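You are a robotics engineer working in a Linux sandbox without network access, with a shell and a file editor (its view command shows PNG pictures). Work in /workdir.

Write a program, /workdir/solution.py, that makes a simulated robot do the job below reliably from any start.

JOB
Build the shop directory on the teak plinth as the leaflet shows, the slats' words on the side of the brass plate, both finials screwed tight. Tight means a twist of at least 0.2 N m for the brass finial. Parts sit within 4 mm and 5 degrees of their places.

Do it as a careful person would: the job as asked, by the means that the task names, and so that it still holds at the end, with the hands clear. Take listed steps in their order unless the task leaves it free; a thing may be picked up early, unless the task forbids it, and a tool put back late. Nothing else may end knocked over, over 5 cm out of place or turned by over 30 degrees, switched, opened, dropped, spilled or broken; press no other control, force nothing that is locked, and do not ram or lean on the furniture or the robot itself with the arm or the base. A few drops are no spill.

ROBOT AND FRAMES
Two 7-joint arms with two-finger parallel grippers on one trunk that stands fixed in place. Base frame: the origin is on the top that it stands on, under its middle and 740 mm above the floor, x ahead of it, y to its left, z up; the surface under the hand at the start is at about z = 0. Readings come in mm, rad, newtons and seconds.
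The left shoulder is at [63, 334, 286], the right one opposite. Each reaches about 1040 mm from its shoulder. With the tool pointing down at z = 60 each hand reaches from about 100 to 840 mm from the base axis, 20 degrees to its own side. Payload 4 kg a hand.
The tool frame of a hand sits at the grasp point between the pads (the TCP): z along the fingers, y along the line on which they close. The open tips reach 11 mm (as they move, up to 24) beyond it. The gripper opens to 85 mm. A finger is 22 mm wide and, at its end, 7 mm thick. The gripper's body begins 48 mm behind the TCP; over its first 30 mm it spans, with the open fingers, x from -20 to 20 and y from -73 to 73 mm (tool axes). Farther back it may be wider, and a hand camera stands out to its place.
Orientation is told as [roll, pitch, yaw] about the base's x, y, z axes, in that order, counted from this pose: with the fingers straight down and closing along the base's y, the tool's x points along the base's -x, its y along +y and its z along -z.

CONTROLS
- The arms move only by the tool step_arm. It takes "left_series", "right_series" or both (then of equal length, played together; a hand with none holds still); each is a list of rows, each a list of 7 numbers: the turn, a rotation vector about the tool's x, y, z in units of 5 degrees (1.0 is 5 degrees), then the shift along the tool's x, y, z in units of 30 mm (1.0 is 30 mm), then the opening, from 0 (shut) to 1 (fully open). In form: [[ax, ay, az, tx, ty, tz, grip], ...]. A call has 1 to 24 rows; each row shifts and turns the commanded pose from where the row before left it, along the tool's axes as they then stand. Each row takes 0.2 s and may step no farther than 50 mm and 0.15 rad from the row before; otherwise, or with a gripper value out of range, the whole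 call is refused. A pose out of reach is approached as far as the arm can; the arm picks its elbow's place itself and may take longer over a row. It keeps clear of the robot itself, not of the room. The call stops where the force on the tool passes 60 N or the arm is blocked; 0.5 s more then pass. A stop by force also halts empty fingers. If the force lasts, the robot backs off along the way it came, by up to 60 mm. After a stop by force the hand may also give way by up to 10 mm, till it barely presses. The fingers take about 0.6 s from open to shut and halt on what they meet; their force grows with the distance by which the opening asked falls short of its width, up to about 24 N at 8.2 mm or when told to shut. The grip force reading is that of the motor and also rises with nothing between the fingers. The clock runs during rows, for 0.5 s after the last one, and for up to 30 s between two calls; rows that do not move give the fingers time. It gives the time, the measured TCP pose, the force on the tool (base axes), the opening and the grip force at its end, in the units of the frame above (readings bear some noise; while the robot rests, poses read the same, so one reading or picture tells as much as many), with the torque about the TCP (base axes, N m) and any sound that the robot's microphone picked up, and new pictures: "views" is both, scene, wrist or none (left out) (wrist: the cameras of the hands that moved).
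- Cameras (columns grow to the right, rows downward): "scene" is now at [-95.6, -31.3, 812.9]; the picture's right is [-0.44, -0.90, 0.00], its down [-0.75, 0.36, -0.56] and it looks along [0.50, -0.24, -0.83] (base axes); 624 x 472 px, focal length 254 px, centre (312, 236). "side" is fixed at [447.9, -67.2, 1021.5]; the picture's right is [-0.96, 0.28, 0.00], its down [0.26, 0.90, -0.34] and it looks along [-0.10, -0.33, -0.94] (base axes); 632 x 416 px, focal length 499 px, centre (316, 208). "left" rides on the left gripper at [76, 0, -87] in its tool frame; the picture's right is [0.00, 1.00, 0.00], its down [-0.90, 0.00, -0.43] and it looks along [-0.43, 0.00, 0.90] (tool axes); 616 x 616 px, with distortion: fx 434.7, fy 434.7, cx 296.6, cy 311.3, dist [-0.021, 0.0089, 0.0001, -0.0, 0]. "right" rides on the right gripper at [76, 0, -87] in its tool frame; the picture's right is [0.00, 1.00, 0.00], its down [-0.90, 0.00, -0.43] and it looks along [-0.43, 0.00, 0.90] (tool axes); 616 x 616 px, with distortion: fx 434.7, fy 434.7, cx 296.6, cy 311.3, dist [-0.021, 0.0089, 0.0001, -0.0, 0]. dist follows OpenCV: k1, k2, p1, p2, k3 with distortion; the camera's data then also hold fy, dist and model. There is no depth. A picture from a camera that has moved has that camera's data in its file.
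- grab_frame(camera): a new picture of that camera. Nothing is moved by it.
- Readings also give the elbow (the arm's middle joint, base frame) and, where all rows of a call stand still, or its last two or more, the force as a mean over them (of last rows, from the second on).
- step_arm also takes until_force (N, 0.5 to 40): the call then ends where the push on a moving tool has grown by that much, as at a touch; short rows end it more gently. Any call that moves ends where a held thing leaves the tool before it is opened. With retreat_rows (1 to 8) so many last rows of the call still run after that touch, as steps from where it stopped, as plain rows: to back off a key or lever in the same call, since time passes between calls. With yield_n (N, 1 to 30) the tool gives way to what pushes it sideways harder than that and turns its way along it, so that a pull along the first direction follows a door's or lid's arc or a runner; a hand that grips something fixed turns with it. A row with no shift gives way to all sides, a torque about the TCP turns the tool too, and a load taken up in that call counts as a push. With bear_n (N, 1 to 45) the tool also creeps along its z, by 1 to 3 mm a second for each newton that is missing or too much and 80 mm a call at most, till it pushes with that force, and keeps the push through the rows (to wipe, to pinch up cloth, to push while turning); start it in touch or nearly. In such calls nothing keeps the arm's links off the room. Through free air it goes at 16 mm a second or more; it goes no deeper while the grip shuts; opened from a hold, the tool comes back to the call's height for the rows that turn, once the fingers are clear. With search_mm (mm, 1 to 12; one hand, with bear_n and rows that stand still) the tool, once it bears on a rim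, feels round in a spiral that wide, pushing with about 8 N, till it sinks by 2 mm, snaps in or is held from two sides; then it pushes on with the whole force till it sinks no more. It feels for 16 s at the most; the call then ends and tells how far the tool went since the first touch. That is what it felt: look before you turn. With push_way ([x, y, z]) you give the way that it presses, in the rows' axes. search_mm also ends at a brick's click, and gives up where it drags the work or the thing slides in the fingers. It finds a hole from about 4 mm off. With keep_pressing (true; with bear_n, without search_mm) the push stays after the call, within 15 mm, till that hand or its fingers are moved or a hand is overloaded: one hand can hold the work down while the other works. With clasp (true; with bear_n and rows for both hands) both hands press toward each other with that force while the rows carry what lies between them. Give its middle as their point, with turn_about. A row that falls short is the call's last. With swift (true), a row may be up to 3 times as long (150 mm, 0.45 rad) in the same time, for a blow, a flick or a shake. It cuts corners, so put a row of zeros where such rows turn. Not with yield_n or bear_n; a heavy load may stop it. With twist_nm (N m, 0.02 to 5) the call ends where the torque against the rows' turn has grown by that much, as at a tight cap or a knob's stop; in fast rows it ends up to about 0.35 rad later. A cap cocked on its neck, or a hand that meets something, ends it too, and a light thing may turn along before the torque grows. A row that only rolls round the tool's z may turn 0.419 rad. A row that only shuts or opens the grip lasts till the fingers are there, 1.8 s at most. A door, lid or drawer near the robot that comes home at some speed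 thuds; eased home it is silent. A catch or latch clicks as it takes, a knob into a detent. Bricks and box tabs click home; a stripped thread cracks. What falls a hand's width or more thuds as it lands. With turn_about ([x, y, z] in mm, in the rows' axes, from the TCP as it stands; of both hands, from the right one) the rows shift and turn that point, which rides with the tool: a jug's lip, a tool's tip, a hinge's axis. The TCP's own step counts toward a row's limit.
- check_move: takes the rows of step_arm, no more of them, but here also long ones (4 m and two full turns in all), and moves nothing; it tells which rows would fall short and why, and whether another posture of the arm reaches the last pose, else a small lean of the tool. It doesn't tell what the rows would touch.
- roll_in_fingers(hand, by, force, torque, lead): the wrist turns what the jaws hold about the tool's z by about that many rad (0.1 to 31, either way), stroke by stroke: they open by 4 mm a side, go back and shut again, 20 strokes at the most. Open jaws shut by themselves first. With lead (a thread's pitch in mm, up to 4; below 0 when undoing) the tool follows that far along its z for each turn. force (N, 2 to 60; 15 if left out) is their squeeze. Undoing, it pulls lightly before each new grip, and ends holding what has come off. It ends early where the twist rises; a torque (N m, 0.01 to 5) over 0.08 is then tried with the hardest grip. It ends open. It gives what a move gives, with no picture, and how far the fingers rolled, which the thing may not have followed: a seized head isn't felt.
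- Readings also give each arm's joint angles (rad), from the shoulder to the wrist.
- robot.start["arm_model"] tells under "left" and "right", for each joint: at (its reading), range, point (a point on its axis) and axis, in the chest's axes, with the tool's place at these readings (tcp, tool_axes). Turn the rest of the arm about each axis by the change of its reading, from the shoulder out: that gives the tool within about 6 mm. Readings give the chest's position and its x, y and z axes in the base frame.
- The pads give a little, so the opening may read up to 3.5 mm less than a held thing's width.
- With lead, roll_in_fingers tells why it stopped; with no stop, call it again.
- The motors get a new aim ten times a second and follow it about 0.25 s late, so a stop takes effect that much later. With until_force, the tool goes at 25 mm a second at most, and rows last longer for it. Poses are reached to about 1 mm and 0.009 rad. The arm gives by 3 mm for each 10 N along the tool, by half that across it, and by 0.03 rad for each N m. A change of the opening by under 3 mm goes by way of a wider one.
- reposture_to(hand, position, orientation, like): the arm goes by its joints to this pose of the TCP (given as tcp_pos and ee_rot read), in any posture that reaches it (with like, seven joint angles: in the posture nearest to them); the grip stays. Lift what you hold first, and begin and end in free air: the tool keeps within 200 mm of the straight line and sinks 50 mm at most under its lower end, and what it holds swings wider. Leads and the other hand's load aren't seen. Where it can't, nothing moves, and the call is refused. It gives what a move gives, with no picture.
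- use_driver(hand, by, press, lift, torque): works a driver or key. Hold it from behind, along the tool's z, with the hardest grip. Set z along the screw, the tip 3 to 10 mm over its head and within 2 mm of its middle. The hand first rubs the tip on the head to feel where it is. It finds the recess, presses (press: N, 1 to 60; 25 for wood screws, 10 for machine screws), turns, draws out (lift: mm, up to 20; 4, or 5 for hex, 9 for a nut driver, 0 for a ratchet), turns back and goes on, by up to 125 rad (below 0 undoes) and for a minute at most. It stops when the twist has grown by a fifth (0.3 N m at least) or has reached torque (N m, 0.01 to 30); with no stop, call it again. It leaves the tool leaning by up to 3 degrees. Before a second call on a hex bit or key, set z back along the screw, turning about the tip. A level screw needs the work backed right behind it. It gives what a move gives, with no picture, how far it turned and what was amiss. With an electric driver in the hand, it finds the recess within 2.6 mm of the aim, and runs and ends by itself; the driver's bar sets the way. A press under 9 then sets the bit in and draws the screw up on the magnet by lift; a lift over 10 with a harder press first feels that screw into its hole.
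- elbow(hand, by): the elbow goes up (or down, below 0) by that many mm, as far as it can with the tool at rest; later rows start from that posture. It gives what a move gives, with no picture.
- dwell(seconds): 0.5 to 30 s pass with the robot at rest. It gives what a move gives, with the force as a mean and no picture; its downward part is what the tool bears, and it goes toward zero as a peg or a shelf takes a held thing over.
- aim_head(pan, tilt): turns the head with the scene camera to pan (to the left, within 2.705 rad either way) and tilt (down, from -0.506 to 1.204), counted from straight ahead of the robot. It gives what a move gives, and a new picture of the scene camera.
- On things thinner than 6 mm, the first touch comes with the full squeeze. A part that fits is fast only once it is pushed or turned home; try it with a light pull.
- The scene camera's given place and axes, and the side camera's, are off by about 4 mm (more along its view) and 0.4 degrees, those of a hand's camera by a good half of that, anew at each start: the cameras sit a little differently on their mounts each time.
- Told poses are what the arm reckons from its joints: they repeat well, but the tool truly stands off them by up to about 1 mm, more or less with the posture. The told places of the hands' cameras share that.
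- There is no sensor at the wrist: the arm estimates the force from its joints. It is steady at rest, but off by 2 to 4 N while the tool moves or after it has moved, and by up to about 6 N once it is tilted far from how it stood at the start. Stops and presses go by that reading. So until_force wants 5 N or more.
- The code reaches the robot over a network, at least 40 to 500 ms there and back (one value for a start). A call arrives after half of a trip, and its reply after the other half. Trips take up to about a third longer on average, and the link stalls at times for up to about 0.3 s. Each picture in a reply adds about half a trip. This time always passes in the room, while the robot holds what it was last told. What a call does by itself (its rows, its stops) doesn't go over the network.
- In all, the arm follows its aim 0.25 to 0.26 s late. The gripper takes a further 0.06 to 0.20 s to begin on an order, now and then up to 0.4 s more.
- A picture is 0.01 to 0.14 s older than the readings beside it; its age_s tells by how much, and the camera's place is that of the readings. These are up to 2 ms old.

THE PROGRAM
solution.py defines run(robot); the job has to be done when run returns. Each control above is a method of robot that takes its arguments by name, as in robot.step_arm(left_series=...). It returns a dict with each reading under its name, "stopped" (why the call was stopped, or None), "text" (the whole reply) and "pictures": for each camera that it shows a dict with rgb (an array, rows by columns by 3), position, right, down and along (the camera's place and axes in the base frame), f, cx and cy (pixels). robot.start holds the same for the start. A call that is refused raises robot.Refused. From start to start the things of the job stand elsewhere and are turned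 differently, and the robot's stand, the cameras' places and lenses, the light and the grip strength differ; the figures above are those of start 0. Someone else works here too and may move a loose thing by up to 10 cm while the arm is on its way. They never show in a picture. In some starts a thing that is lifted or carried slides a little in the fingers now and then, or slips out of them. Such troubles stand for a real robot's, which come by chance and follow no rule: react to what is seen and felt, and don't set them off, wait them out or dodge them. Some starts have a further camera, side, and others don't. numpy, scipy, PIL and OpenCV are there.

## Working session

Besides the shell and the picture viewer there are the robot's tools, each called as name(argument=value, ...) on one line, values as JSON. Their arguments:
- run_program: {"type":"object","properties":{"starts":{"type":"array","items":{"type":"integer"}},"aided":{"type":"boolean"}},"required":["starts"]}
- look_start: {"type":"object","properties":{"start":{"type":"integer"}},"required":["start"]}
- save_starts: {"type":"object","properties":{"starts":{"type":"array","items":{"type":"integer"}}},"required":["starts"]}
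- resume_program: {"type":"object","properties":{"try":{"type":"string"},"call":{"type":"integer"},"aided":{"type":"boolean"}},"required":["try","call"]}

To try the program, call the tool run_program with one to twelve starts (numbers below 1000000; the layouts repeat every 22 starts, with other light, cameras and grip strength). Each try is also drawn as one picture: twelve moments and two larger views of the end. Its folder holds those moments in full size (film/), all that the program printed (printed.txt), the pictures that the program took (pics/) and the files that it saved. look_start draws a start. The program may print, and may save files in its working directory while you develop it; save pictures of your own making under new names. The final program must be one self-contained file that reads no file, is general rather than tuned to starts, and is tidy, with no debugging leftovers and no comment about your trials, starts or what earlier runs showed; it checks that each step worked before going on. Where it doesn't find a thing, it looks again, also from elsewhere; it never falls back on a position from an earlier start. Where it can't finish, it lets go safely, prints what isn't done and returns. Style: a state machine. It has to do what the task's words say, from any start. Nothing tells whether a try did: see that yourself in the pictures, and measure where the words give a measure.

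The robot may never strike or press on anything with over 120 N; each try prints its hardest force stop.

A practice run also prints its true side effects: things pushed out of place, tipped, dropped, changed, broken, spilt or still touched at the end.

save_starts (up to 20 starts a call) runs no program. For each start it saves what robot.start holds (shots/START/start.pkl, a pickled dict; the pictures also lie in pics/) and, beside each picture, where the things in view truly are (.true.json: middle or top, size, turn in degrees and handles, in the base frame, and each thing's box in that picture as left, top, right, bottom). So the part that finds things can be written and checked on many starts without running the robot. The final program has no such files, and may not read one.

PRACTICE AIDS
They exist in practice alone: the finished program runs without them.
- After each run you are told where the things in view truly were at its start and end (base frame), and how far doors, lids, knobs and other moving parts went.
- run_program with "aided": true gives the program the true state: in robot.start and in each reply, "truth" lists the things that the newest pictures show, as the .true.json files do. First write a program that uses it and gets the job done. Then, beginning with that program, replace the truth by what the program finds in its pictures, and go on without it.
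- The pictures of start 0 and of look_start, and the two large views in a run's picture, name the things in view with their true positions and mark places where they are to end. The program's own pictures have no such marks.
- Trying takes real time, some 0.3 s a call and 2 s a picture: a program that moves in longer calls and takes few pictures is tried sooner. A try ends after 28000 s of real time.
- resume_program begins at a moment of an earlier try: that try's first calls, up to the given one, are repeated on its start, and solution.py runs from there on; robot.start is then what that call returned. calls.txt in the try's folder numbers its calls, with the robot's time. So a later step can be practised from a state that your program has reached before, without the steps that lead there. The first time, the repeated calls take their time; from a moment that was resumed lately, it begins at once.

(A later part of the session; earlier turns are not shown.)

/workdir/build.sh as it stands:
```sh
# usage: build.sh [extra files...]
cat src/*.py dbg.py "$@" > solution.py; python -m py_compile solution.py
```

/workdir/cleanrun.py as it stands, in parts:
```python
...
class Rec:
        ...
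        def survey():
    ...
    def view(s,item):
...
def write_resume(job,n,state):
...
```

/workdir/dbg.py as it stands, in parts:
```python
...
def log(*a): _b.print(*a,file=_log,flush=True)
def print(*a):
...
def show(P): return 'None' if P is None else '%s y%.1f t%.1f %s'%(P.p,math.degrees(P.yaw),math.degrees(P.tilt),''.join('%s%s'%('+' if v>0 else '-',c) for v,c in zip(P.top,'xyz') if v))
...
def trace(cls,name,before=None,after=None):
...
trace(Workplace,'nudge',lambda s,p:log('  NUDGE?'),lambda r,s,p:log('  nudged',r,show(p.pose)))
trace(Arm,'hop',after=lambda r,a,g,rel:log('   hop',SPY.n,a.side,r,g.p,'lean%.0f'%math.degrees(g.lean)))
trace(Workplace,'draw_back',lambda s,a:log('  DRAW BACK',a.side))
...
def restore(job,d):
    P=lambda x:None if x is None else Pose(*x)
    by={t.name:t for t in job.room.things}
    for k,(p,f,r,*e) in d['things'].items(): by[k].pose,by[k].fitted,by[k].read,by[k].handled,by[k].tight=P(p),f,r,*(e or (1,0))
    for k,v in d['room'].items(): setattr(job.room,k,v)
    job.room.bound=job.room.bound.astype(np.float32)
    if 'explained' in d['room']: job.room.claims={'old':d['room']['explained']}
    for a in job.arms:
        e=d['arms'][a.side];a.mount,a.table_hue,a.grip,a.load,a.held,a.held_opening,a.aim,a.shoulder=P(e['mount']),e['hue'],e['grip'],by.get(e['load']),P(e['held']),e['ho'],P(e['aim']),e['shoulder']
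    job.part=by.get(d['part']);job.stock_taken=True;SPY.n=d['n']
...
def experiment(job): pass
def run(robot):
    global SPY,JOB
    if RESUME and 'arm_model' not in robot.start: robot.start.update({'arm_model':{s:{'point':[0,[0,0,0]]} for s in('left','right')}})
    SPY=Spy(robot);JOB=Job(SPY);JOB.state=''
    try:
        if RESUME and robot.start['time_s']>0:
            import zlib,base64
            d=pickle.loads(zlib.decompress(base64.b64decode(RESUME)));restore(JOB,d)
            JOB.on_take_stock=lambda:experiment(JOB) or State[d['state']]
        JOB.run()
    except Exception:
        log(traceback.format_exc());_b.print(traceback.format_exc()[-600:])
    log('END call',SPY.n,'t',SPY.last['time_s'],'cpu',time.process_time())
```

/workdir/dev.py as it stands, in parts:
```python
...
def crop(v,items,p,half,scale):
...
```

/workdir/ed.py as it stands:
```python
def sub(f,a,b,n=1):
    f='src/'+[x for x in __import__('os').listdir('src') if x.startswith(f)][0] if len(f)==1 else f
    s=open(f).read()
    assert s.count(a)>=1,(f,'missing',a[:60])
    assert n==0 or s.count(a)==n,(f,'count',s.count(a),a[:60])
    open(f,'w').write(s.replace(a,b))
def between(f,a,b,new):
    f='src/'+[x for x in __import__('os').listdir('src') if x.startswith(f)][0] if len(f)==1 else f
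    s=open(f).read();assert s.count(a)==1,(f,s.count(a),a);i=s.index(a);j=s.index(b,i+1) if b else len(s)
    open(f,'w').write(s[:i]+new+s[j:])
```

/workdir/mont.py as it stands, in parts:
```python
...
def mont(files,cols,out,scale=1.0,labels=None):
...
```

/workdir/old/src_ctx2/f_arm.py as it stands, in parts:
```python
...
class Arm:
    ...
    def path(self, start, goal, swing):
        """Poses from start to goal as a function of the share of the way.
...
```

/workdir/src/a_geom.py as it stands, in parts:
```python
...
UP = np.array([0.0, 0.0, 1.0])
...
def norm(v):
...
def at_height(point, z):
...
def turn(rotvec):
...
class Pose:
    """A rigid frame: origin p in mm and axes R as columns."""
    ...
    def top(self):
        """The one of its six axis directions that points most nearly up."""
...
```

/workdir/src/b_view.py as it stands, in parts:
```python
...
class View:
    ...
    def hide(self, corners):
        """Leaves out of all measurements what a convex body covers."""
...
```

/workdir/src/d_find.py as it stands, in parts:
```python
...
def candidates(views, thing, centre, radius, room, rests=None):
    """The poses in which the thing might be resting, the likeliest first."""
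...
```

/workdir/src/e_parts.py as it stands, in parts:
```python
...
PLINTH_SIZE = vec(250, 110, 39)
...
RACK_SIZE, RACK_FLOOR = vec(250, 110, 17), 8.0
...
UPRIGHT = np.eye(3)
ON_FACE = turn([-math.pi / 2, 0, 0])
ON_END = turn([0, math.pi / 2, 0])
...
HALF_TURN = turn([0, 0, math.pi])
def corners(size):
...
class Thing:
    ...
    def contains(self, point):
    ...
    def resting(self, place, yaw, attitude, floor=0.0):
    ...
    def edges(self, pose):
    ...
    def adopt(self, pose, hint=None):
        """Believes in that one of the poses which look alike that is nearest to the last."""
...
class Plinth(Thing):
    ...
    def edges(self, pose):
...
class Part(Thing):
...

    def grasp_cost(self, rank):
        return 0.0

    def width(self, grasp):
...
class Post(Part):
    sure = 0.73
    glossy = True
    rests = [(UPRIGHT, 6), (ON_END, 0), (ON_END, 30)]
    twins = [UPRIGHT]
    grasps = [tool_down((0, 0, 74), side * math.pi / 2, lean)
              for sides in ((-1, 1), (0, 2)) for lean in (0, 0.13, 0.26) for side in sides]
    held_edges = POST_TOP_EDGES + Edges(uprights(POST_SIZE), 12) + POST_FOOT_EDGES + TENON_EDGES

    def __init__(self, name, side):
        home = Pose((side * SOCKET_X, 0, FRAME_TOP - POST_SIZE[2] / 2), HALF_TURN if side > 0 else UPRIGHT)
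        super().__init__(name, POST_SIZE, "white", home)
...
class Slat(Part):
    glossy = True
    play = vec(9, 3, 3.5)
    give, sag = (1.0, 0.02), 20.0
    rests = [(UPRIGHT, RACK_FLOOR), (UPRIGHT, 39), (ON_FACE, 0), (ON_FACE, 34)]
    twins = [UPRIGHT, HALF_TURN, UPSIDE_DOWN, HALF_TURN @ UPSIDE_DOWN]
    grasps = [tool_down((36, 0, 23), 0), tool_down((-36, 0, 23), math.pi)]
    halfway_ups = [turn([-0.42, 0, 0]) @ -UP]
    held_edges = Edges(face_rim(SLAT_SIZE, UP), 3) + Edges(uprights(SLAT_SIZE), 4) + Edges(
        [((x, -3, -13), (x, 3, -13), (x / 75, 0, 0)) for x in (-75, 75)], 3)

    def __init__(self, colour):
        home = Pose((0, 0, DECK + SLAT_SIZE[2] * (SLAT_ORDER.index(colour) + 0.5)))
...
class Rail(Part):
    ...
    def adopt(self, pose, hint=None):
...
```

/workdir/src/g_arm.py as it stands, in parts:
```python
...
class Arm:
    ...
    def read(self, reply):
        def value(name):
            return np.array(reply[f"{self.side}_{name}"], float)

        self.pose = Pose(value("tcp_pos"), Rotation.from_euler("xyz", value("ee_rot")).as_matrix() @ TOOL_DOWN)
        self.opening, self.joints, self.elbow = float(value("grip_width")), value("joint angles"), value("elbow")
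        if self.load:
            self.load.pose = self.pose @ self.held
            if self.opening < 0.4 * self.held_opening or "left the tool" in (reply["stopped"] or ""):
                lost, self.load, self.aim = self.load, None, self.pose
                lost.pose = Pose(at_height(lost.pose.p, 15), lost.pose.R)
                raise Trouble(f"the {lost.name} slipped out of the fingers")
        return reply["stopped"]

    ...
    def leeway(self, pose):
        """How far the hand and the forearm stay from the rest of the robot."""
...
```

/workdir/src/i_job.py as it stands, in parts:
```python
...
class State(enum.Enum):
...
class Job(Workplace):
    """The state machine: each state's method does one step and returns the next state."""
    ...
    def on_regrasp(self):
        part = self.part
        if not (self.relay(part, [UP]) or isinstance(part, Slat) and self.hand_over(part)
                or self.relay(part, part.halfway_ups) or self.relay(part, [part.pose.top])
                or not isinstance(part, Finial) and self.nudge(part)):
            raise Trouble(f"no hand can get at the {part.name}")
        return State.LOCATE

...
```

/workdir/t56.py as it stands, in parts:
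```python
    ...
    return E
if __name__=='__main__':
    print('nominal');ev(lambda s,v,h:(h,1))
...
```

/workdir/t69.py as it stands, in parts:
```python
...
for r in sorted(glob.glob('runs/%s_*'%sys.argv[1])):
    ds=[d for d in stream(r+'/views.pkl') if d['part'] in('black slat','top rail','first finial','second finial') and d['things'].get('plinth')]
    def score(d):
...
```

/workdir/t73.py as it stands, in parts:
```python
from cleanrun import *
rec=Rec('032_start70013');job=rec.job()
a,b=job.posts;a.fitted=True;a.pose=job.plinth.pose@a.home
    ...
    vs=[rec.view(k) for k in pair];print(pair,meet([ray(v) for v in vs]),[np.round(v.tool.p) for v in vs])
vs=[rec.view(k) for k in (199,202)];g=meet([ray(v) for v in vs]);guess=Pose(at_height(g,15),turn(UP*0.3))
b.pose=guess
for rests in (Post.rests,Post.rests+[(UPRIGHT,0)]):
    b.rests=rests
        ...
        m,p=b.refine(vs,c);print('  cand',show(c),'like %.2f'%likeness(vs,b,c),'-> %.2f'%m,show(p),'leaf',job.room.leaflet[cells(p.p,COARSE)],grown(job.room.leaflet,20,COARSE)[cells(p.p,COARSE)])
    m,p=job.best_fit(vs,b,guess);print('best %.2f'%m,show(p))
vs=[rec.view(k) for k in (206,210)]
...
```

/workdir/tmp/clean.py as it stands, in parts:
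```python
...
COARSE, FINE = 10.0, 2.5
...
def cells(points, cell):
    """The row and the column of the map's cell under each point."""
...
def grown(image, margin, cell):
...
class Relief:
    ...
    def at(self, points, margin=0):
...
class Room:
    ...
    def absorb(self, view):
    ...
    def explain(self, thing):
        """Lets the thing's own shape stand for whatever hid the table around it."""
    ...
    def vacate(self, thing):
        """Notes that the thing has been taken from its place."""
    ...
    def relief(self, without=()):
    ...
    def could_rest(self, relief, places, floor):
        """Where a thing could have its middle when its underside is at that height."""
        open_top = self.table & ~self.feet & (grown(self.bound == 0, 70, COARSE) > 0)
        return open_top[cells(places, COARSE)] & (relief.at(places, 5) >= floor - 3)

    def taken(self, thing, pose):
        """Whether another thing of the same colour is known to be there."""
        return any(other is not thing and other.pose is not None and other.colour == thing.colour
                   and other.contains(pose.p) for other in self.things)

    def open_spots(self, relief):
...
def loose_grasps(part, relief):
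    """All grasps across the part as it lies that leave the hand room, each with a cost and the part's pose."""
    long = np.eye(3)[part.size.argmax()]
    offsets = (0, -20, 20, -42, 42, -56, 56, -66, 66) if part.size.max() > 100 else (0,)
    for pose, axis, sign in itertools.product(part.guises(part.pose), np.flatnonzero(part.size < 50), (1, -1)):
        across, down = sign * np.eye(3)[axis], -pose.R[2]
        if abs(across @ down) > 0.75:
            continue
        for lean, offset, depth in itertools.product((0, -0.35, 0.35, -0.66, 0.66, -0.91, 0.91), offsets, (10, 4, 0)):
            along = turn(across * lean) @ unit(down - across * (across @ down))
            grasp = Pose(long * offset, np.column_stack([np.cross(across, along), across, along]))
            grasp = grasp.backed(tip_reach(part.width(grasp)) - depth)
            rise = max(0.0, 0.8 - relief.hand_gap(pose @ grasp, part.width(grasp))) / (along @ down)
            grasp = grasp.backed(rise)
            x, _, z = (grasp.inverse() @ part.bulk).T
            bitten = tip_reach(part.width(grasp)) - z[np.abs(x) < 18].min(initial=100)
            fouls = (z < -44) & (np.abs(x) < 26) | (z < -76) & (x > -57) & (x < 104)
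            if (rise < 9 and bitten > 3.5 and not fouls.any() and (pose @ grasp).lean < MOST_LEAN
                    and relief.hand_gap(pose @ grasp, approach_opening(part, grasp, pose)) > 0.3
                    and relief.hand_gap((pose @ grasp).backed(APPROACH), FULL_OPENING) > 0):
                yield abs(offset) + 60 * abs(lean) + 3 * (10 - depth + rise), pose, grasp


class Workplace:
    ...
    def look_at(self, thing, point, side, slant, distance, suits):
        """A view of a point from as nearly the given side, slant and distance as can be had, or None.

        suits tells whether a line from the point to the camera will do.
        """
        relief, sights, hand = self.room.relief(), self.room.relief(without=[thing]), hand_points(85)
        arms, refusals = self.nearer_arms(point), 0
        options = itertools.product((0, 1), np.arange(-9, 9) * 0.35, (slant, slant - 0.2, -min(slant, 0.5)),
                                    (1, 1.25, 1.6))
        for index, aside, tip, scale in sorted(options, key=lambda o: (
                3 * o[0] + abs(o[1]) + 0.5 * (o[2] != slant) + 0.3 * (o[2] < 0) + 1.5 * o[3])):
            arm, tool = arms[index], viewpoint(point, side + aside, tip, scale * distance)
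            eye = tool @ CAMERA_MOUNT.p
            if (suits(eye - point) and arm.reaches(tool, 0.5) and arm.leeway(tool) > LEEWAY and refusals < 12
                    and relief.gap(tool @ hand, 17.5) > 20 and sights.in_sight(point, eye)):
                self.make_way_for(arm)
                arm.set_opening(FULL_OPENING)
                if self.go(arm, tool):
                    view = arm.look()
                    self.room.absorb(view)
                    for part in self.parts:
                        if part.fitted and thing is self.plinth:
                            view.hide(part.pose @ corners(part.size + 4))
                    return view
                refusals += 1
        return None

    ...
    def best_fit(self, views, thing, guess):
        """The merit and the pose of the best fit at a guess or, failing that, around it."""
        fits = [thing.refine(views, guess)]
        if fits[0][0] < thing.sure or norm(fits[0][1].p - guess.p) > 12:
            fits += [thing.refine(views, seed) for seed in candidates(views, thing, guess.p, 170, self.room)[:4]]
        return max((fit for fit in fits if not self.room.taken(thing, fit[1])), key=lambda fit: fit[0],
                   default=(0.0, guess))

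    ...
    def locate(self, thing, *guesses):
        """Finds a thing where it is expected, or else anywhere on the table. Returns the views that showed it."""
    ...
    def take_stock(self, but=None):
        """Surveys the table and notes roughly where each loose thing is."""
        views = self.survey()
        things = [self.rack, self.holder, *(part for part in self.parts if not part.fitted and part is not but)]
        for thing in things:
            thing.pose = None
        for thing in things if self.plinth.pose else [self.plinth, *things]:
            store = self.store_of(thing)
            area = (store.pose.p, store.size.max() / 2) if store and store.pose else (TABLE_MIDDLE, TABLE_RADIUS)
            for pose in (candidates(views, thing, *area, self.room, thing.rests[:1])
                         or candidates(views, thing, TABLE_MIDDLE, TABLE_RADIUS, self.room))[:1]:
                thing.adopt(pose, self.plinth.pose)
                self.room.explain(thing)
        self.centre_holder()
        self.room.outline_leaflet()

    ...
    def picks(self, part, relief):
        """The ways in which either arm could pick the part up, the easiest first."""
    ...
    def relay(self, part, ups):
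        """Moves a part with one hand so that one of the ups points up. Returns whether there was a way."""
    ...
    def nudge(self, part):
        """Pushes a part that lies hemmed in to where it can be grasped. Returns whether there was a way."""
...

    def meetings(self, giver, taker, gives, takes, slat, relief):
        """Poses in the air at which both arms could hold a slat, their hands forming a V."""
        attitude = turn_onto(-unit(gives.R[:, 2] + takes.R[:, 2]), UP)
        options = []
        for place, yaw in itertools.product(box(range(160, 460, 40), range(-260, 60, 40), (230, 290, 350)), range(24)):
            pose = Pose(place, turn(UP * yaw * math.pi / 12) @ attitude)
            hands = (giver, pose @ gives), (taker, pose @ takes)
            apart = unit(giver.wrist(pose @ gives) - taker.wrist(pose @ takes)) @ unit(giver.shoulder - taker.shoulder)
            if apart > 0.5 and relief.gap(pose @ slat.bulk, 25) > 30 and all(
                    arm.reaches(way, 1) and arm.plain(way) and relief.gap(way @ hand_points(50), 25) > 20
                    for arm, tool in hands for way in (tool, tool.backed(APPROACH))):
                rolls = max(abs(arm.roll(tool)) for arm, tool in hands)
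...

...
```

View /workdir/tmp/a.png

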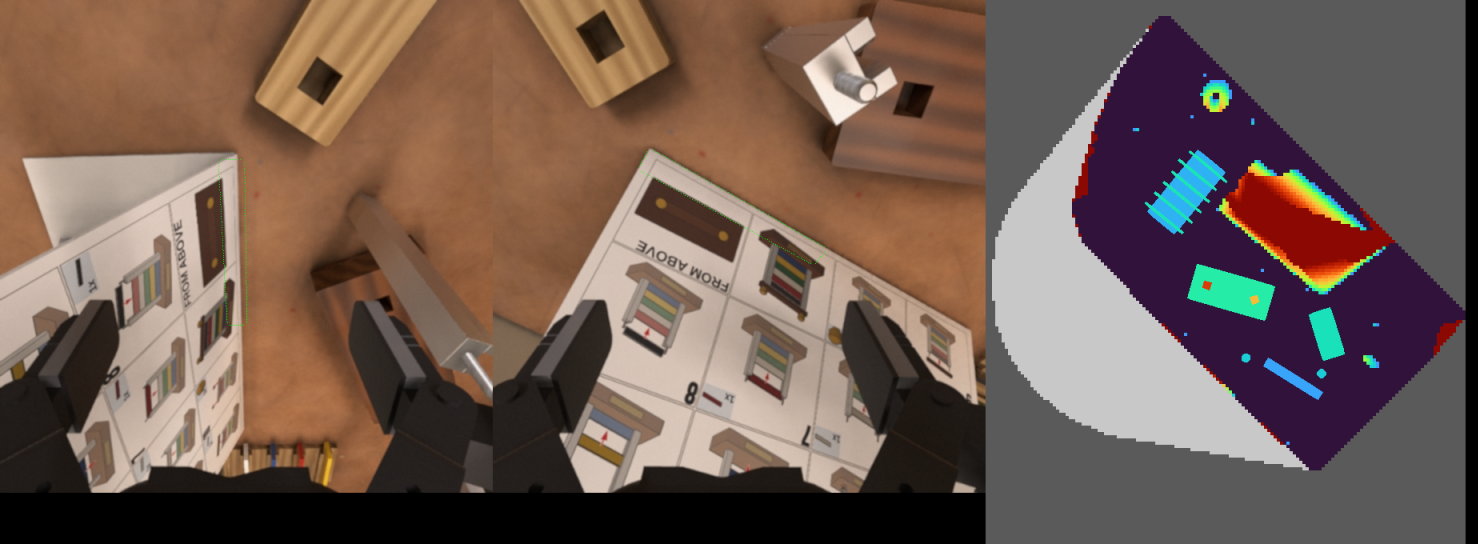

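```bash
cd /workdir; cp -r src old/src_032; cat > t74.py <<'E'
from cleanrun import *
def state():
    rec=Rec('032_start70013');job=rec.job()
    if norm((job.plinth.pose@job.posts[0].home).p[:2]-[240,-341])>20: job.plinth.pose=job.plinth.pose@Pose(R=HALF_TURN)
    for it in rec.items[6:]:
        if it[0]<842 and it[1] not in (177,128,131,134,136,138) and it[1] in (218,226,229,233,237,241,294,301,304,309,313,317,881,888,895,902,905,912): job.room.absorb(rec.view(it))
    for p in job.parts[:5]: job.room.vacate(p);p.handled=p.fitted=True;p.pose=job.plinth.pose@p.home
    w=job.by['white slat'];job.room.vacate(w);w.handled=True;job.part=w
    w.pose=Pose(at_height(w.pose.p,15),w.pose.R)
    return rec,job,w
if __name__=='__main__':
    rec,job,w=state()
    vs=[rec.view(k) for k in (905,912)]
    m,p=job.best_fit(vs,w,w.pose);print('%.2f'%m,show(p));w.adopt(p);job.room.explain(w)
    b=job.by['black slat'];m,q=job.best_fit(vs,b,b.pose);print('black %.2f'%m,show(q),'stock',show(b.pose))
    for name,wo in (('as is',[w]),('without black',[w,b]),('without rack',[w,job.rack])):
        rel=job.room.relief(without=wo);ps=job.picks(w,rel);print(name,len(list(loose_grasps(w,rel))),len(ps))
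        for arm,pose,g in ps[:6]: print('   ',arm.side,g.p,'lean %.0f'%math.degrees((pose@g).lean),(pose@g).p,'leeway %.0f'%arm.leeway(pose@g))
    b.adopt(q)
    rel=job.room.relief(without=[b]);ps=job.picks(b,rel);print('black',len(ps))
    for arm,pose,g in ps[:6]: print('   ',arm.side,g.p,'lean %.0f'%math.degrees((pose@g).lean),(pose@g).p,'leeway %.0f'%arm.leeway(pose@g))
    mont([crop(v,[(w.edges(w.pose),w.pose),(b.edges(b.pose),b.pose)],w.pose.p,170,2) for v in vs],2,'tmp/a.png')
E
python t74.py; python - <<'E'
import sys;sys.path.insert(0,'/workdir')
import os;os.chdir('/workdir')
from ed import *
sub('h','-56, 56, -66, 66)','-56, 56, -66, 66, -72, 72)')
E
python t74.py
```

```text
0.94 [202.3 -20.8  14.6] y140.7 t11.8 -y
black 0.81 [217.1  -2.4  21. ] y140.7 t0.0 +z stock [211.5   3.3  21. ] y140.8 t0.0 +z
as is 0 0
without black 4 4
    right [ 80.73 -18.93   0.  ] lean 39 [142.29  33.32  33.19] leeway 28
    right [ 81.87 -20.39   0.  ] lean 39 [141.6   34.27  34.62] leeway 28
    right [ 80.73 -18.93   0.  ] lean 39 [142.29  33.32  33.19] leeway 28
    right [ 81.87 -20.39   0.  ] lean 39 [141.6   34.27  34.62] leeway 28
without rack 0 0
black 114
    right [ 0.    0.   23.99] lean 0 [217.06  -2.36  44.99] leeway 103
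    right [ 0.    0.   23.99] lean 0 [217.06  -2.36  44.99] leeway 103
    right [20.    0.   23.99] lean 0 [201.59  10.32  44.99] leeway 90
    right [20.    0.   23.99] lean 0 [201.59  10.32  44.99] leeway 90
    right [-20.    -0.    23.99] lean 0 [232.53 -15.04  44.99] leeway 117
    right [-20.    -0.    23.99] lean 0 [232.53 -15.04  44.99] leeway 117
0.94 [202.3 -20.8  14.6] y140.7 t11.8 -y
black 0.81 [217.1  -2.4  21. ] y140.7 t0.0 +z stock [211.5   3.3  21. ] y140.8 t0.0 +z
as is 0 0
without black 21 27
    right [ 72.02 -13.48   0.  ] lean 12 [148.33  26.94  27.84] leeway 57
    right [ 72.02 -13.48   0.  ] lean 12 [148.33  26.94  27.84] leeway 57
    right [ 72.03 -19.45   0.  ] lean 12 [149.1   27.89  33.69] leeway 51
    right [-65.31 -18.26  -0.  ] lean 23 [255.26 -59.23  32.35] leeway 83
    right [ 72.03 -19.45   0.  ] lean 12 [149.1   27.89  33.69] leeway 51
    right [ 64.71 -20.05   0.  ] lean 23 [154.84  23.35  34.27] leeway 72
without rack 0 0
black 138
    right [ 0.    0.   23.99] lean 0 [217.06  -2.36  44.99] leeway 103
    right [ 0.    0.   23.99] lean 0 [217.06  -2.36  44.99] leeway 103
    right [20.    0.   23.99] lean 0 [201.59  10.32  44.99] leeway 90
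    right [20.    0.   23.99] lean 0 [201.59  10.32  44.99] leeway 90
    right [-20.    -0.    23.99] lean 0 [232.53 -15.04  44.99] leeway 117
    right [-20.    -0.    23.99] lean 0 [232.53 -15.04  44.99] leeway 117
```

View /workdir/tmp/a.png

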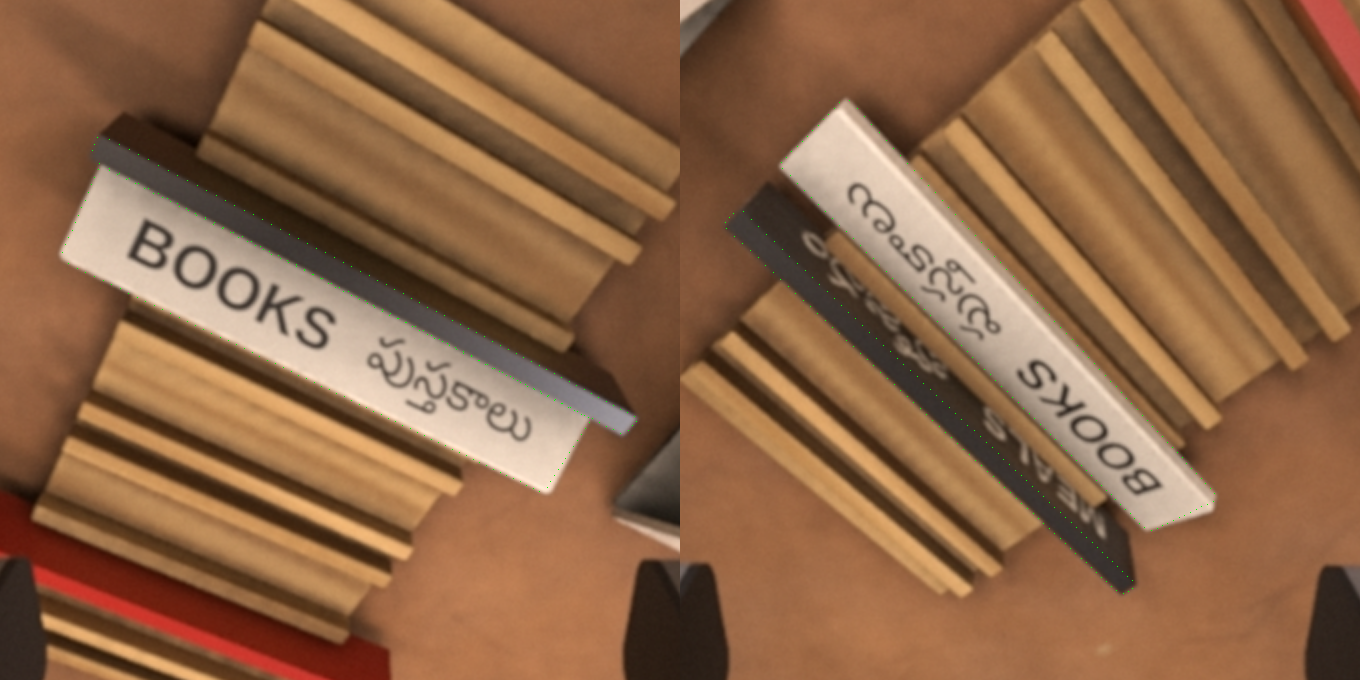

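```bash
cd /workdir; python - <<'E'
from ed import *
# leaflet is no part and bears none
sub('f','''        open_top = self.table & ~self.feet & (grown(self.bound == 0, 70, COARSE) > 0)
        return open_top[cells(places, COARSE)] & (relief.at(places, 5) >= floor - 3)
''','''        open_top = self.table & ~self.feet & (grown(self.bound == 0, 70, COARSE) > 0)
        open_top &= grown(self.leaflet, 10, COARSE) == 0
        return open_top[cells(places, COARSE)] & (relief.at(places, 5) >= floor - 3)
''')
sub('f','''        """Whether another thing of the same colour is known to be there."""
        return any(other is not thing and other.pose is not None and other.colour == thing.colour
                   and other.contains(pose.p) for other in self.things)
''','''        """Whether the leaflet or another thing of the same colour is known to be there."""
        return self.leaflet[cells(pose.p, COARSE)] > 15 or any(
            other is not thing and other.pose is not None and other.colour == thing.colour and other.contains(pose.p)
            for other in self.things)
''')
sub('h','candidates(views, thing, guess.p, 170, self.room)[:4]','candidates(views, thing, guess.p, 170, self.room)[:6]')
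# things that land standing
sub('e','rests = [(UPRIGHT, 6), (ON_END, 0), (ON_END, 30)]','rests = [(UPRIGHT, 6), (UPRIGHT, 0), (UPRIGHT, 39), (ON_END, 0), (ON_END, 30)]')
sub('e','rests = [(UPRIGHT, RACK_FLOOR), (UPRIGHT, 39), (ON_FACE, 0), (ON_FACE, 34)]','rests = [(UPRIGHT, RACK_FLOOR), (UPRIGHT, 0), (UPRIGHT, 39), (ON_FACE, 0), (ON_FACE, 34)]')
sub('e','''    def grasp_cost(self, rank):
        return 0.0
''','''    def fallen(self):
        """Where to look for it after it has slipped out of the fingers."""
        return Pose(at_height(self.pose.p, 15), self.pose.R)

    def grasp_cost(self, rank):
        return 0.0
''')
sub('e','''    def grasp_cost(self, rank):
        return rank // 2
''','''    def fallen(self):
        """One that was upright may have landed standing, even on the plinth."""
        return self.resting(self.pose.p, 0, self.pose.R, PLINTH_SIZE[2]) if self.pose.top[2] else super().fallen()

    def grasp_cost(self, rank):
        return rank // 2
''')
sub('g','lost.pose = Pose(at_height(lost.pose.p, 15), lost.pose.R)','lost.pose = lost.fallen()')
sub('h','''        """Surveys the table and notes roughly where each loose thing is."""
        views = self.survey()
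        things = [self.rack, self.holder, *(part for part in self.parts if not part.fitted and part is not but)]
''','''        """Surveys the table and notes roughly where each thing is that no hand has moved yet."""
        views = self.survey()
        things = [self.rack, self.holder,
                  *(part for part in self.parts if not (part.fitted or part.handled or part is but))]
''')
sub('h','''    def meetings(self, giver''','''    def clear_around(self, part):
        """Moves away another loose part that hems this one in. Returns whether there was one, and a way."""
        for other in self.parts:
            if (other is not part and other.pose and not other.fitted and norm(other.pose.p - part.pose.p) < 200
                    and self.picks(part, self.room.relief(without=[part, other]))):
                self.locate(other)
                if self.relay(other, [other.pose.top]):
                    return True
        return False

    def meetings(self, giver''')
sub('i','''                or not isinstance(part, Finial) and self.nudge(part)):''','''                or not isinstance(part, Finial) and self.nudge(part) or self.clear_around(part)):''')
E
sed -i 's/for rests in (Post.rests,Post.rests+\[(UPRIGHT,0)\]):/for rests in (Post.rests,):/; s/guess=Pose(at_height(g,15),turn(UP\*0.3))/guess=Pose(at_height(g,133),turn(UP*0.3))/' t73.py; python t73.py
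```

```text
(199, 202) [ 391.17 -386.29  249.04] [array([ 384., -372.,  261.]), array([ 380., -398.,  261.])]
(206, 210) [ 542.76 -314.26  109.78] [array([ 600., -372.,  227.]), array([ 530., -358.,  226.])]
(275, 279) [ 366.91 -333.63   87.26] [array([ 335., -297.,  235.]), array([ 615., -330.,  343.])]
(283, 286) [ 544.11 -296.02  104.1 ] [array([ 513., -337.,  209.]), array([ 489., -341.,  226.])]
  cand [ 225.2 -379.3  100. ] y29.7 t0.0 +z like 0.82 -> 0.30 [ 224.8 -377.1  101.7] y99.6 t0.0 +z leaf 0.0 0.0
  cand [ 238.9 -388.   100. ] y27.5 t0.0 +z like 0.80 -> 0.28 [ 240.2 -385.2   99.9] y65.2 t0.0 +z leaf 0.0 0.0
  cand [ 269.4 -395.9  133. ] y28.6 t0.0 +z like 0.80 -> 0.35 [ 270.2 -397.7  131.8] y-113.7 t0.0 +z leaf 0.0 0.0
  cand [ 551.3 -349.4   41. ] y132.8 t0.0 -x like 0.79 -> 0.83 [ 549.9 -348.4   41. ] y132.8 t0.0 -x leaf 0.0 61.34443
  cand [ 521.7 -324.6   41. ] y147.5 t0.0 -x like 0.75 -> 0.80 [ 521.6 -324.8   41. ] y147.5 t0.0 -x leaf 0.0 80.77533
  cand [ 485.7 -335.5   94. ] y12.3 t0.0 +z like 0.71 -> 0.55 [ 487.4 -336.4   93.5] y37.7 t0.0 +z leaf 0.0 0.0
  cand [ 273.  -339.4  133. ] y53.2 t0.0 +z like 0.71 -> 0.52 [ 273.9 -336.5  132.1] y74.1 t0.0 +z leaf 0.0 0.0
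  cand [ 479.6 -428.1   94. ] y28.1 t0.0 +z like 0.70 -> 0.87 [ 479.3 -428.1   94. ] y-152.0 t0.0 +z leaf 0.0 0.0
  cand [ 276.9 -398.8  133. ] y39.2 t0.0 +z like 0.68 -> 0.34 [ 276.3 -398.   133.1] y-100.3 t0.0 +z leaf 0.0 0.0
  cand [ 469.1 -266.3  100. ] y34.3 t0.0 +z like 0.45 -> 0.34 [ 471.9 -267.7   98.5] y-117.6 t0.0 +z leaf 96.0 153.03922
  cand [ 542.2 -556.7   11. ] y103.3 t0.0 -x like 0.29 -> 0.75 [ 550.2 -573.1   36.1] y-156.8 t21.5 -x leaf 0.0 0.0
  cand [ 532.9 -466.9   11. ] y81.1 t0.0 -x like 0.19 -> 0.28 [ 531.8 -464.    11. ] y81.1 t0.0 -x leaf 0.0 0.0
best 0.83 [ 549.9 -348.4   41. ] y132.8 t0.0 -x
second 0.91 [ 479.9 -427.4   93.2] y-152.0 t0.0 +z 0.0
```

```bash
cd /workdir; python - <<'E'
from ed import *
sub('f','grown(self.leaflet, 10, COARSE) == 0','grown(self.leaflet, 20, COARSE) == 0')
sub('h','if part.fitted and thing is self.plinth:','if part.fitted and (thing is self.plinth or part.colour == thing.colour):')
sub('t73.py','vs=[rec.view(k) for k in (199,202)];g=','''_v=rec.view
def hid(k):
    v=_v(k);v.hide(a.pose@corners(a.size+4));return v
rec.view=hid
vs=[rec.view(k) for k in (199,202)];g=''')
E
python t73.py
```

```text
(199, 202) [ 391.17 -386.29  249.04] [array([ 384., -372.,  261.]), array([ 380., -398.,  261.])]
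(206, 210) [ 542.76 -314.26  109.78] [array([ 600., -372.,  227.]), array([ 530., -358.,  226.])]
(275, 279) [ 366.91 -333.63   87.26] [array([ 335., -297.,  235.]), array([ 615., -330.,  343.])]
(283, 286) [ 544.11 -296.02  104.1 ] [array([ 513., -337.,  209.]), array([ 489., -341.,  226.])]
  cand [ 225.3 -379.8  100. ] y27.2 t0.0 +z like 0.82 -> 0.27 [ 225.6 -379.2  100.1] y69.0 t0.0 +z leaf 0.0 0.0
  cand [ 238.9 -388.   100. ] y27.5 t0.0 +z like 0.80 -> 0.28 [ 240.2 -385.2   99.9] y65.2 t0.0 +z leaf 0.0 0.0
  cand [ 269.4 -395.9  133. ] y28.6 t0.0 +z like 0.80 -> 0.35 [ 270.2 -397.7  131.8] y-113.7 t0.0 +z leaf 0.0 0.0
  cand [ 234.4 -385.8  100. ] y27.0 t0.0 +z like 0.80 -> 0.30 [ 235.6 -383.1  100. ] y-112.9 t0.0 +z leaf 0.0 0.0
  cand [ 216.6 -377.3   94. ] y26.6 t0.0 +z like 0.73 -> 0.25 [ 217.2 -375.8   94.2] y70.7 t0.0 +z leaf 0.0 0.0
  cand [ 485.7 -335.5   94. ] y12.3 t0.0 +z like 0.71 -> 0.55 [ 487.4 -336.4   93.5] y37.7 t0.0 +z leaf 0.0 0.0
  cand [ 275.3 -398.   133. ] y40.7 t0.0 +z like 0.71 -> 0.34 [ 277.7 -397.1  134. ] y-46.4 t0.0 +z leaf 0.0 0.0
  cand [ 479.6 -428.1   94. ] y28.1 t0.0 +z like 0.70 -> 0.87 [ 479.3 -428.1   94. ] y-152.0 t0.0 +z leaf 0.0 0.0
  cand [ 542.2 -556.7   11. ] y103.3 t0.0 -x like 0.29 -> 0.75 [ 550.2 -573.1   36.1] y-156.8 t21.5 -x leaf 0.0 0.0
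  cand [ 532.9 -466.9   11. ] y81.1 t0.0 -x like 0.19 -> 0.28 [ 531.8 -464.    11. ] y81.1 t0.0 -x leaf 0.0 0.0
  cand [ 538.1 -395.9   11. ] y0.0 t0.0 -x like 0.16 -> 0.51 [ 611.5 -435.6   11. ] y0.0 t0.0 -x leaf 0.0 0.0
best 0.55 [ 487.4 -336.4   93.5] y37.7 t0.0 +z
second 0.91 [ 479.9 -427.4   93.2] y-152.0 t0.0 +z 0.0
```

```bash
cd /workdir; python - <<'E'
from ed import *
sub('h','if part.fitted and (thing is self.plinth or part.colour == thing.colour):','if part.fitted and thing is self.plinth:')
sub('h','candidates(views, thing, guess.p, 170, self.room)[:6]','candidates(views, thing, guess.p, 170, self.room)[:9]')
sub('t73.py','rec.view=hid\n','')
sub('t73.py',"    m,p=job.best_fit(vs,b,guess);print('best %.2f'%m,show(p))","    t=time.process_time();m,p=job.best_fit(vs,b,guess);print('best %.2f'%m,show(p),time.process_time()-t)")
E
python t73.py | tail -2; sed -n 143,152p runs/032_start70013/calls.txt; sed -n 804,809p runs/032_start70013/calls.txt
cat > t75.py <<'E'
from t74 import *
rec,job,w=state();write_resume(job,807,'RECOVER');os.rename('resume.py','resume_slat.py')
rec=Rec('032_start70013');job=rec.job()
if norm((job.plinth.pose@job.posts[0].home).p[:2]-[240,-341])>20: job.plinth.pose=job.plinth.pose@Pose(R=HALF_TURN)
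a,b=job.posts;a.fitted=True;a.pose=job.plinth.pose@a.home
for p in job.posts: job.room.vacate(p);p.handled=True
b.pose=Pose((391,-386,130),turn(UP*0.3));b.pose=b.fallen();job.part=b;print(show(b.pose))
write_resume(job,148,'RECOVER');os.rename('resume.py','resume_post.py')
E
python t75.py; grep -n "a.aim,a.shoulder=" dbg.py | cut -c1-80
```

```text
best 0.87 [ 479.3 -428.1   94. ] y-152.0 t0.0 +z 4.079524578999999
second 0.91 [ 479.9 -427.4   93.2] y-152.0 t0.0 +z 0.0
143 275.5 s step_arm
144 278.1 s step_arm
145 278.5 s grab_frame
146 279.4 s check_move
147 284.3 s step_arm
148 285.5 s step_arm
149 287.2 s step_arm
150 289.0 s step_arm
151 291.2 s reposture_to
152 291.7 s check_move
804 1533.2 s step_arm
805 1535.8 s step_arm
806 1537.0 s step_arm
807 1538.6 s step_arm
808 1540.4 s step_arm
809 1540.9 s check_move
[ 391. -386.  133.] y17.2 t0.0 +z
105:        e=d['arms'][a.side];a.mount,a.table_hue,a.grip,a.load,a.held,a.held_
```

```bash
cd /workdir; python - <<'E'
from ed import *
sub('dbg.py',"e['ho'],P(e['aim']),e['shoulder']","e['ho'],P(e['aim']) or a.aim,e['shoulder']")
sub('dbg.py',"trace(Arm,'hop',","trace(Workplace,'clear_around',lambda s,p:log('  CLEAR?'),lambda r,s,p:log('  cleared',r))\ntrace(Arm,'hop',")
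sub('t75.py','807','805');sub('t75.py','148','147')
E
python t75.py
(sed 's/^RESUME=/R_POST=/' resume_post.py; sed 's/^RESUME=/R_SLAT=/' resume_slat.py; cat <<'E'
TIME_CAP=3600
_run=run
def run(robot):
    global RESUME
    post=robot.start['time_s']<1000
    RESUME=R_POST if post else R_SLAT
    f=Job.on_choose
    Job.on_choose=lambda s:State.LEAVE if (s.posts[1] if post else s.slats[5]).fitted else f(s)
    _run(robot)
E
) > ex_two.py; sh build.sh ex_two.py
```

```text
[ 391. -386.  133.] y17.2 t0.0 +z
```

resume_program(try="032_start70013", call=147, aided=true)

```text
start 70013: the program ran to its end; ended at 3600 s after 2739 calls; force stops 0; side effects: none; picture: runs/033_start70013/film.png
truly, at the start (base frame, mm): teak plinth middle [315.0, -363.0, 20.0], turned -16.0 degrees; top rail middle [509.0, -632.0, 7.0], turned -32.0 degrees; grooved post middle [604.0, -456.0, 112.0], turned -73.0 degrees; grooved post middle [628.0, -532.0, 112.0], turned -73.0 degrees; name slat middle [163.0, -67.0, 21.0], turned -39.0 degrees; name slat middle [110.0, -132.0, 21.0], turned -39.0 degrees; name slat middle [243.0, 30.0, 21.0], turned -39.0 degrees; name slat middle [190.0, -35.0, 21.0], turned -39.0 degrees; name slat middle [137.0, -100.0, 21.0], turned -39.0 degrees; name slat middle [217.0, -2.0, 21.0], turned -39.0 degrees; brass finial middle [363.0, -567.0, 12.0], turned -39.0 degrees; brass finial middle [600.0, -616.0, 12.0], turned -38.0 degrees; post holder middle [616.0, -494.0, 16.0], turned -73.0 degrees; directory leaflet middle [498.0, -162.0, 133.0], turned -40.0 degrees
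truly, at the end (base frame, mm): teak plinth middle [315.0, -363.0, 20.0], turned -16.0 degrees; top rail middle [509.0, -632.0, 7.0], turned -32.0 degrees; grooved post middle [240.0, -341.0, 115.0], turned -16.0 degrees; grooved post middle [480.0, -427.0, 106.0], turned -152.0 degrees; name slat middle [163.0, -67.0, 21.0], turned -39.0 degrees; name slat middle [110.0, -132.0, 21.0], turned -39.0 degrees; name slat middle [243.0, 30.0, 21.0], turned -39.0 degrees; name slat middle [190.0, -35.0, 21.0], turned -39.0 degrees; name slat middle [137.0, -100.0, 21.0], turned -39.0 degrees; name slat middle [217.0, -2.0, 21.0], turned -39.0 degrees; brass finial middle [363.0, -567.0, 12.0], turned -39.0 degrees; brass finial middle [600.0, -616.0, 12.0], turned -38.0 degrees; directory leaflet middle [498.0, -162.0, 133.0], turned -40.0 degrees; post holder middle [616.0, -494.0, 16.0], turned -72.0 degrees
Traceback (most recent call last):
  File "solution.py", line 2487, in run
    JOB.run()
    ~~~~~~~^^
  File "solution.py", line 2061, in run
    state = getattr(self, "on_" + state.name.lower())()
  File "solution.py", line 2411, in g
    if before: before(self,*a,**k)
               ~~~~~~^^^^^^^^^^^^^
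  File "solution.py", line 2430, in _st
    if SPY.last['time_s']>TIME_CAP and n!='LEAVE': raise RuntimeError('time cap')
                                                   ^^^^^^^^^^^^^^^^^^^^^^^^^^^^^^
RuntimeError: time cap
```

```bash
cd /workdir; cp old/clean_032.py solution.py; sh lg.sh 033_start70013 0 420 | cut -c1-170 | head -120; grep -c SURVEY runs/033_start70013/log.txt; grep '^##' runs/033_start70013/log.txt
```

```text
== RECOVER call 147 t=284 cpu=1 second post
== RECOVER call 150 t=290 cpu=1 second post
== RECOVER call 152 t=292 cpu=1 second post
== RECOVER call 154 t=295 cpu=1 second post
== RECOVER call 156 t=298 cpu=1 second post
== RECOVER call 158 t=300 cpu=1 second post
== RECOVER call 160 t=303 cpu=1 second post
== RECOVER call 162 t=305 cpu=1 second post
== RECOVER call 164 t=308 cpu=1 second post
== RECOVER call 166 t=311 cpu=1 second post
== RECOVER call 168 t=313 cpu=1 second post
== RECOVER call 170 t=316 cpu=1 second post
== RECOVER call 172 t=318 cpu=1 second post
== RECOVER call 174 t=321 cpu=1 second post
== RECOVER call 176 t=323 cpu=1 second post
== RECOVER call 178 t=326 cpu=1 second post
== RECOVER call 180 t=328 cpu=1 second post
== RECOVER call 182 t=330 cpu=1 second post
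== RECOVER call 184 t=333 cpu=1 second post
== RECOVER call 186 t=335 cpu=2 second post
== RECOVER call 188 t=338 cpu=2 second post
== RECOVER call 190 t=340 cpu=2 second post
== RECOVER call 192 t=343 cpu=2 second post
== RECOVER call 194 t=345 cpu=2 second post
== RECOVER call 196 t=348 cpu=2 second post
== RECOVER call 198 t=350 cpu=2 second post
== RECOVER call 200 t=352 cpu=2 second post
== RECOVER call 202 t=355 cpu=2 second post
== RECOVER call 204 t=357 cpu=2 second post
== RECOVER call 206 t=360 cpu=2 second post
== RECOVER call 208 t=362 cpu=2 second post
== RECOVER call 210 t=364 cpu=2 second post
== RECOVER call 212 t=367 cpu=2 second post
== RECOVER call 214 t=369 cpu=2 second post
== RECOVER call 216 t=372 cpu=2 second post
== RECOVER call 218 t=374 cpu=2 second post
== RECOVER call 220 t=376 cpu=2 second post
== RECOVER call 222 t=379 cpu=2 second post
== RECOVER call 224 t=381 cpu=2 second post
== RECOVER call 226 t=384 cpu=2 second post
== RECOVER call 228 t=386 cpu=2 second post
== RECOVER call 230 t=388 cpu=2 second post
== RECOVER call 232 t=391 cpu=3 second post
== RECOVER call 234 t=393 cpu=3 second post
== RECOVER call 236 t=396 cpu=3 second post
== RECOVER call 238 t=398 cpu=3 second post
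== RECOVER call 240 t=400 cpu=3 second post
== RECOVER call 242 t=403 cpu=3 second post
== RECOVER call 244 t=405 cpu=3 second post
== RECOVER call 246 t=408 cpu=3 second post
== RECOVER call 248 t=410 cpu=3 second post
== RECOVER call 250 t=413 cpu=3 second post
== RECOVER call 252 t=415 cpu=3 second post
== RECOVER call 254 t=417 cpu=3 second post
== RECOVER call 256 t=420 cpu=3 second post
== RECOVER call 258 t=422 cpu=3 second post
== RECOVER call 260 t=425 cpu=3 second post
== RECOVER call 262 t=427 cpu=3 second post
== RECOVER call 264 t=430 cpu=3 second post
== RECOVER call 266 t=432 cpu=3 second post
== RECOVER call 268 t=434 cpu=3 second post
== RECOVER call 270 t=437 cpu=3 second post
== RECOVER call 272 t=439 cpu=3 second post
== RECOVER call 274 t=442 cpu=3 second post
== RECOVER call 276 t=444 cpu=3 second post
== RECOVER call 278 t=446 cpu=3 second post
== RECOVER call 280 t=449 cpu=3 second post
== RECOVER call 282 t=451 cpu=4 second post
== RECOVER call 284 t=454 cpu=4 second post
== RECOVER call 286 t=456 cpu=4 second post
== RECOVER call 288 t=459 cpu=4 second post
== RECOVER call 290 t=461 cpu=4 second post
== RECOVER call 292 t=464 cpu=4 second post
== RECOVER call 294 t=466 cpu=4 second post
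== RECOVER call 296 t=468 cpu=4 second post
== RECOVER call 298 t=471 cpu=4 second post
== RECOVER call 300 t=474 cpu=4 second post
== RECOVER call 302 t=476 cpu=4 second post
== RECOVER call 304 t=478 cpu=4 second post
== RECOVER call 306 t=481 cpu=4 second post
== RECOVER call 308 t=483 cpu=4 second post
== RECOVER call 310 t=485 cpu=4 second post
== RECOVER call 312 t=488 cpu=4 second post
== RECOVER call 314 t=490 cpu=4 second post
== RECOVER call 316 t=493 cpu=4 second post
== RECOVER call 318 t=495 cpu=4 second post
== RECOVER call 320 t=498 cpu=4 second post
== RECOVER call 322 t=500 cpu=4 second post
== RECOVER call 324 t=502 cpu=4 second post
== RECOVER call 326 t=505 cpu=4 second post
== RECOVER call 328 t=507 cpu=5 second post
== RECOVER call 330 t=510 cpu=5 second post
== RECOVER call 332 t=512 cpu=5 second post
== RECOVER call 334 t=515 cpu=5 second post
== RECOVER call 336 t=517 cpu=5 second post
== RECOVER call 338 t=519 cpu=5 second post
== RECOVER call 340 t=522 cpu=5 second post
== RECOVER call 342 t=524 cpu=5 second post
== RECOVER call 344 t=527 cpu=5 second post
== RECOVER call 346 t=529 cpu=5 second post
== RECOVER call 348 t=532 cpu=5 second post
== RECOVER call 350 t=534 cpu=5 second post
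== RECOVER call 352 t=536 cpu=5 second post
== RECOVER call 354 t=539 cpu=5 second post
== RECOVER call 356 t=541 cpu=5 second post
== RECOVER call 358 t=544 cpu=5 second post
== RECOVER call 360 t=546 cpu=5 second post
== RECOVER call 362 t=548 cpu=5 second post
== RECOVER call 364 t=551 cpu=5 second post
== RECOVER call 366 t=553 cpu=5 second post
== RECOVER call 368 t=556 cpu=5 second post
== RECOVER call 370 t=558 cpu=5 second post
== RECOVER call 372 t=560 cpu=6 second post
== RECOVER call 374 t=563 cpu=6 second post
== RECOVER call 376 t=565 cpu=6 second post
== RECOVER call 378 t=568 cpu=6 second post
== RECOVER call 380 t=570 cpu=6 second post
== RECOVER call 382 t=573 cpu=6 second post
== RECOVER call 384 t=575 cpu=6 second post
== RECOVER call 386 t=578 cpu=6 second post
0
```

```bash
cd /workdir; python - <<'E'
from ed import *
sub('dbg.py',"            JOB.on_take_stock=lambda:experiment(JOB) or State[d['state']]\n","""            def once():
                del JOB.on_take_stock
                JOB.troubles=int(d['state']=='RECOVER')
                return experiment(JOB) or State[d['state']]
            JOB.on_take_stock=once
""")
sub('ex_two.py','TIME_CAP=3600\n','')
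sub('ex_two.py','    global RESUME\n','    global RESUME,TIME_CAP\n')
sub('ex_two.py','    f=Job.on_choose\n','    TIME_CAP=robot.start["time_s"]+(350 if post else 800)\n    f=Job.on_choose\n')
E
tail -12 ex_two.py | cut -c1-150; sh build.sh ex_two.py
```

```text
R_POST='eJzt3Qt8VOWd//EZCSjoarxVdINiayHeUIv3WjM5jyI2iBRviNeEBBIIZAxB0eIFuQajRh28rLbW7rqNd6utWrSbWNt1bWW3WrCof1errcVKhbbWS1v/7jwz52EOk7mcmTlnnmdmPm9fPz
R_SLAT='eJzt3Q98FOWdx/FdCajgafxX0UPFViX1D9Wi+Kee2cyjIAbRoiJS/yUksMFAtvmjYMGKECAYMeoqetr2vDuv8W972qpVe4m1vZ6t9qoFi3o9rfYsViq0ZxXbet4+m3nYYbN/Zndn9nl29/
_run=run
def run(robot):
    global RESUME,TIME_CAP
    post=robot.start['time_s']<1000
    RESUME=R_POST if post else R_SLAT
    TIME_CAP=robot.start["time_s"]+(350 if post else 800)
    f=Job.on_choose
    Job.on_choose=lambda s:State.LEAVE if (s.posts[1] if post else s.slats[5]).fitted else f(s)
    _run(robot)
```

resume_program(try="032_start70013", call=147)

```text
start 70013: the program ran to its end; ended at 547 s after 135 calls; force stops 0; side effects: none; picture: runs/034_start70013/film.png
truly, at the start (base frame, mm): teak plinth middle [315.0, -363.0, 20.0], turned -16.0 degrees; top rail middle [509.0, -632.0, 7.0], turned -32.0 degrees; grooved post middle [604.0, -456.0, 112.0], turned -73.0 degrees; grooved post middle [628.0, -532.0, 112.0], turned -73.0 degrees; name slat middle [163.0, -67.0, 21.0], turned -39.0 degrees; name slat middle [110.0, -132.0, 21.0], turned -39.0 degrees; name slat middle [243.0, 30.0, 21.0], turned -39.0 degrees; name slat middle [190.0, -35.0, 21.0], turned -39.0 degrees; name slat middle [137.0, -100.0, 21.0], turned -39.0 degrees; name slat middle [217.0, -2.0, 21.0], turned -39.0 degrees; brass finial middle [363.0, -567.0, 12.0], turned -39.0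 degrees; brass finial middle [600.0, -616.0, 12.0], turned -38.0 degrees; post holder middle [616.0, -494.0, 16.0], turned -73.0 degrees; directory leaflet middle [498.0, -162.0, 133.0], turned -40.0 degrees
truly, at the end (base frame, mm): teak plinth middle [315.0, -363.0, 20.0], turned -16.0 degrees; top rail middle [509.0, -632.0, 7.0], turned -32.0 degrees; grooved post middle [240.0, -341.0, 115.0], turned -16.0 degrees; grooved post middle [392.0, -385.0, 115.0], turned 164.0 degrees; name slat middle [163.0, -67.0, 21.0], turned -39.0 degrees; name slat middle [110.0, -132.0, 21.0], turned -39.0 degrees; name slat middle [243.0, 30.0, 21.0], turned -39.0 degrees; name slat middle [190.0, -35.0, 21.0], turned -39.0 degrees; name slat middle [137.0, -100.0, 21.0], turned -39.0 degrees; name slat middle [217.0, -2.0, 21.0], turned -39.0 degrees; brass finial middle [363.0, -567.0, 12.0], turned -39.0 degrees; brass finial middle [600.0, -616.0, 12.0], turned -38.0 degrees
282 Not done: blue slat, yellow slat, green slat, white slat, red slat, black slat, top rail, first finial, second finial.
```

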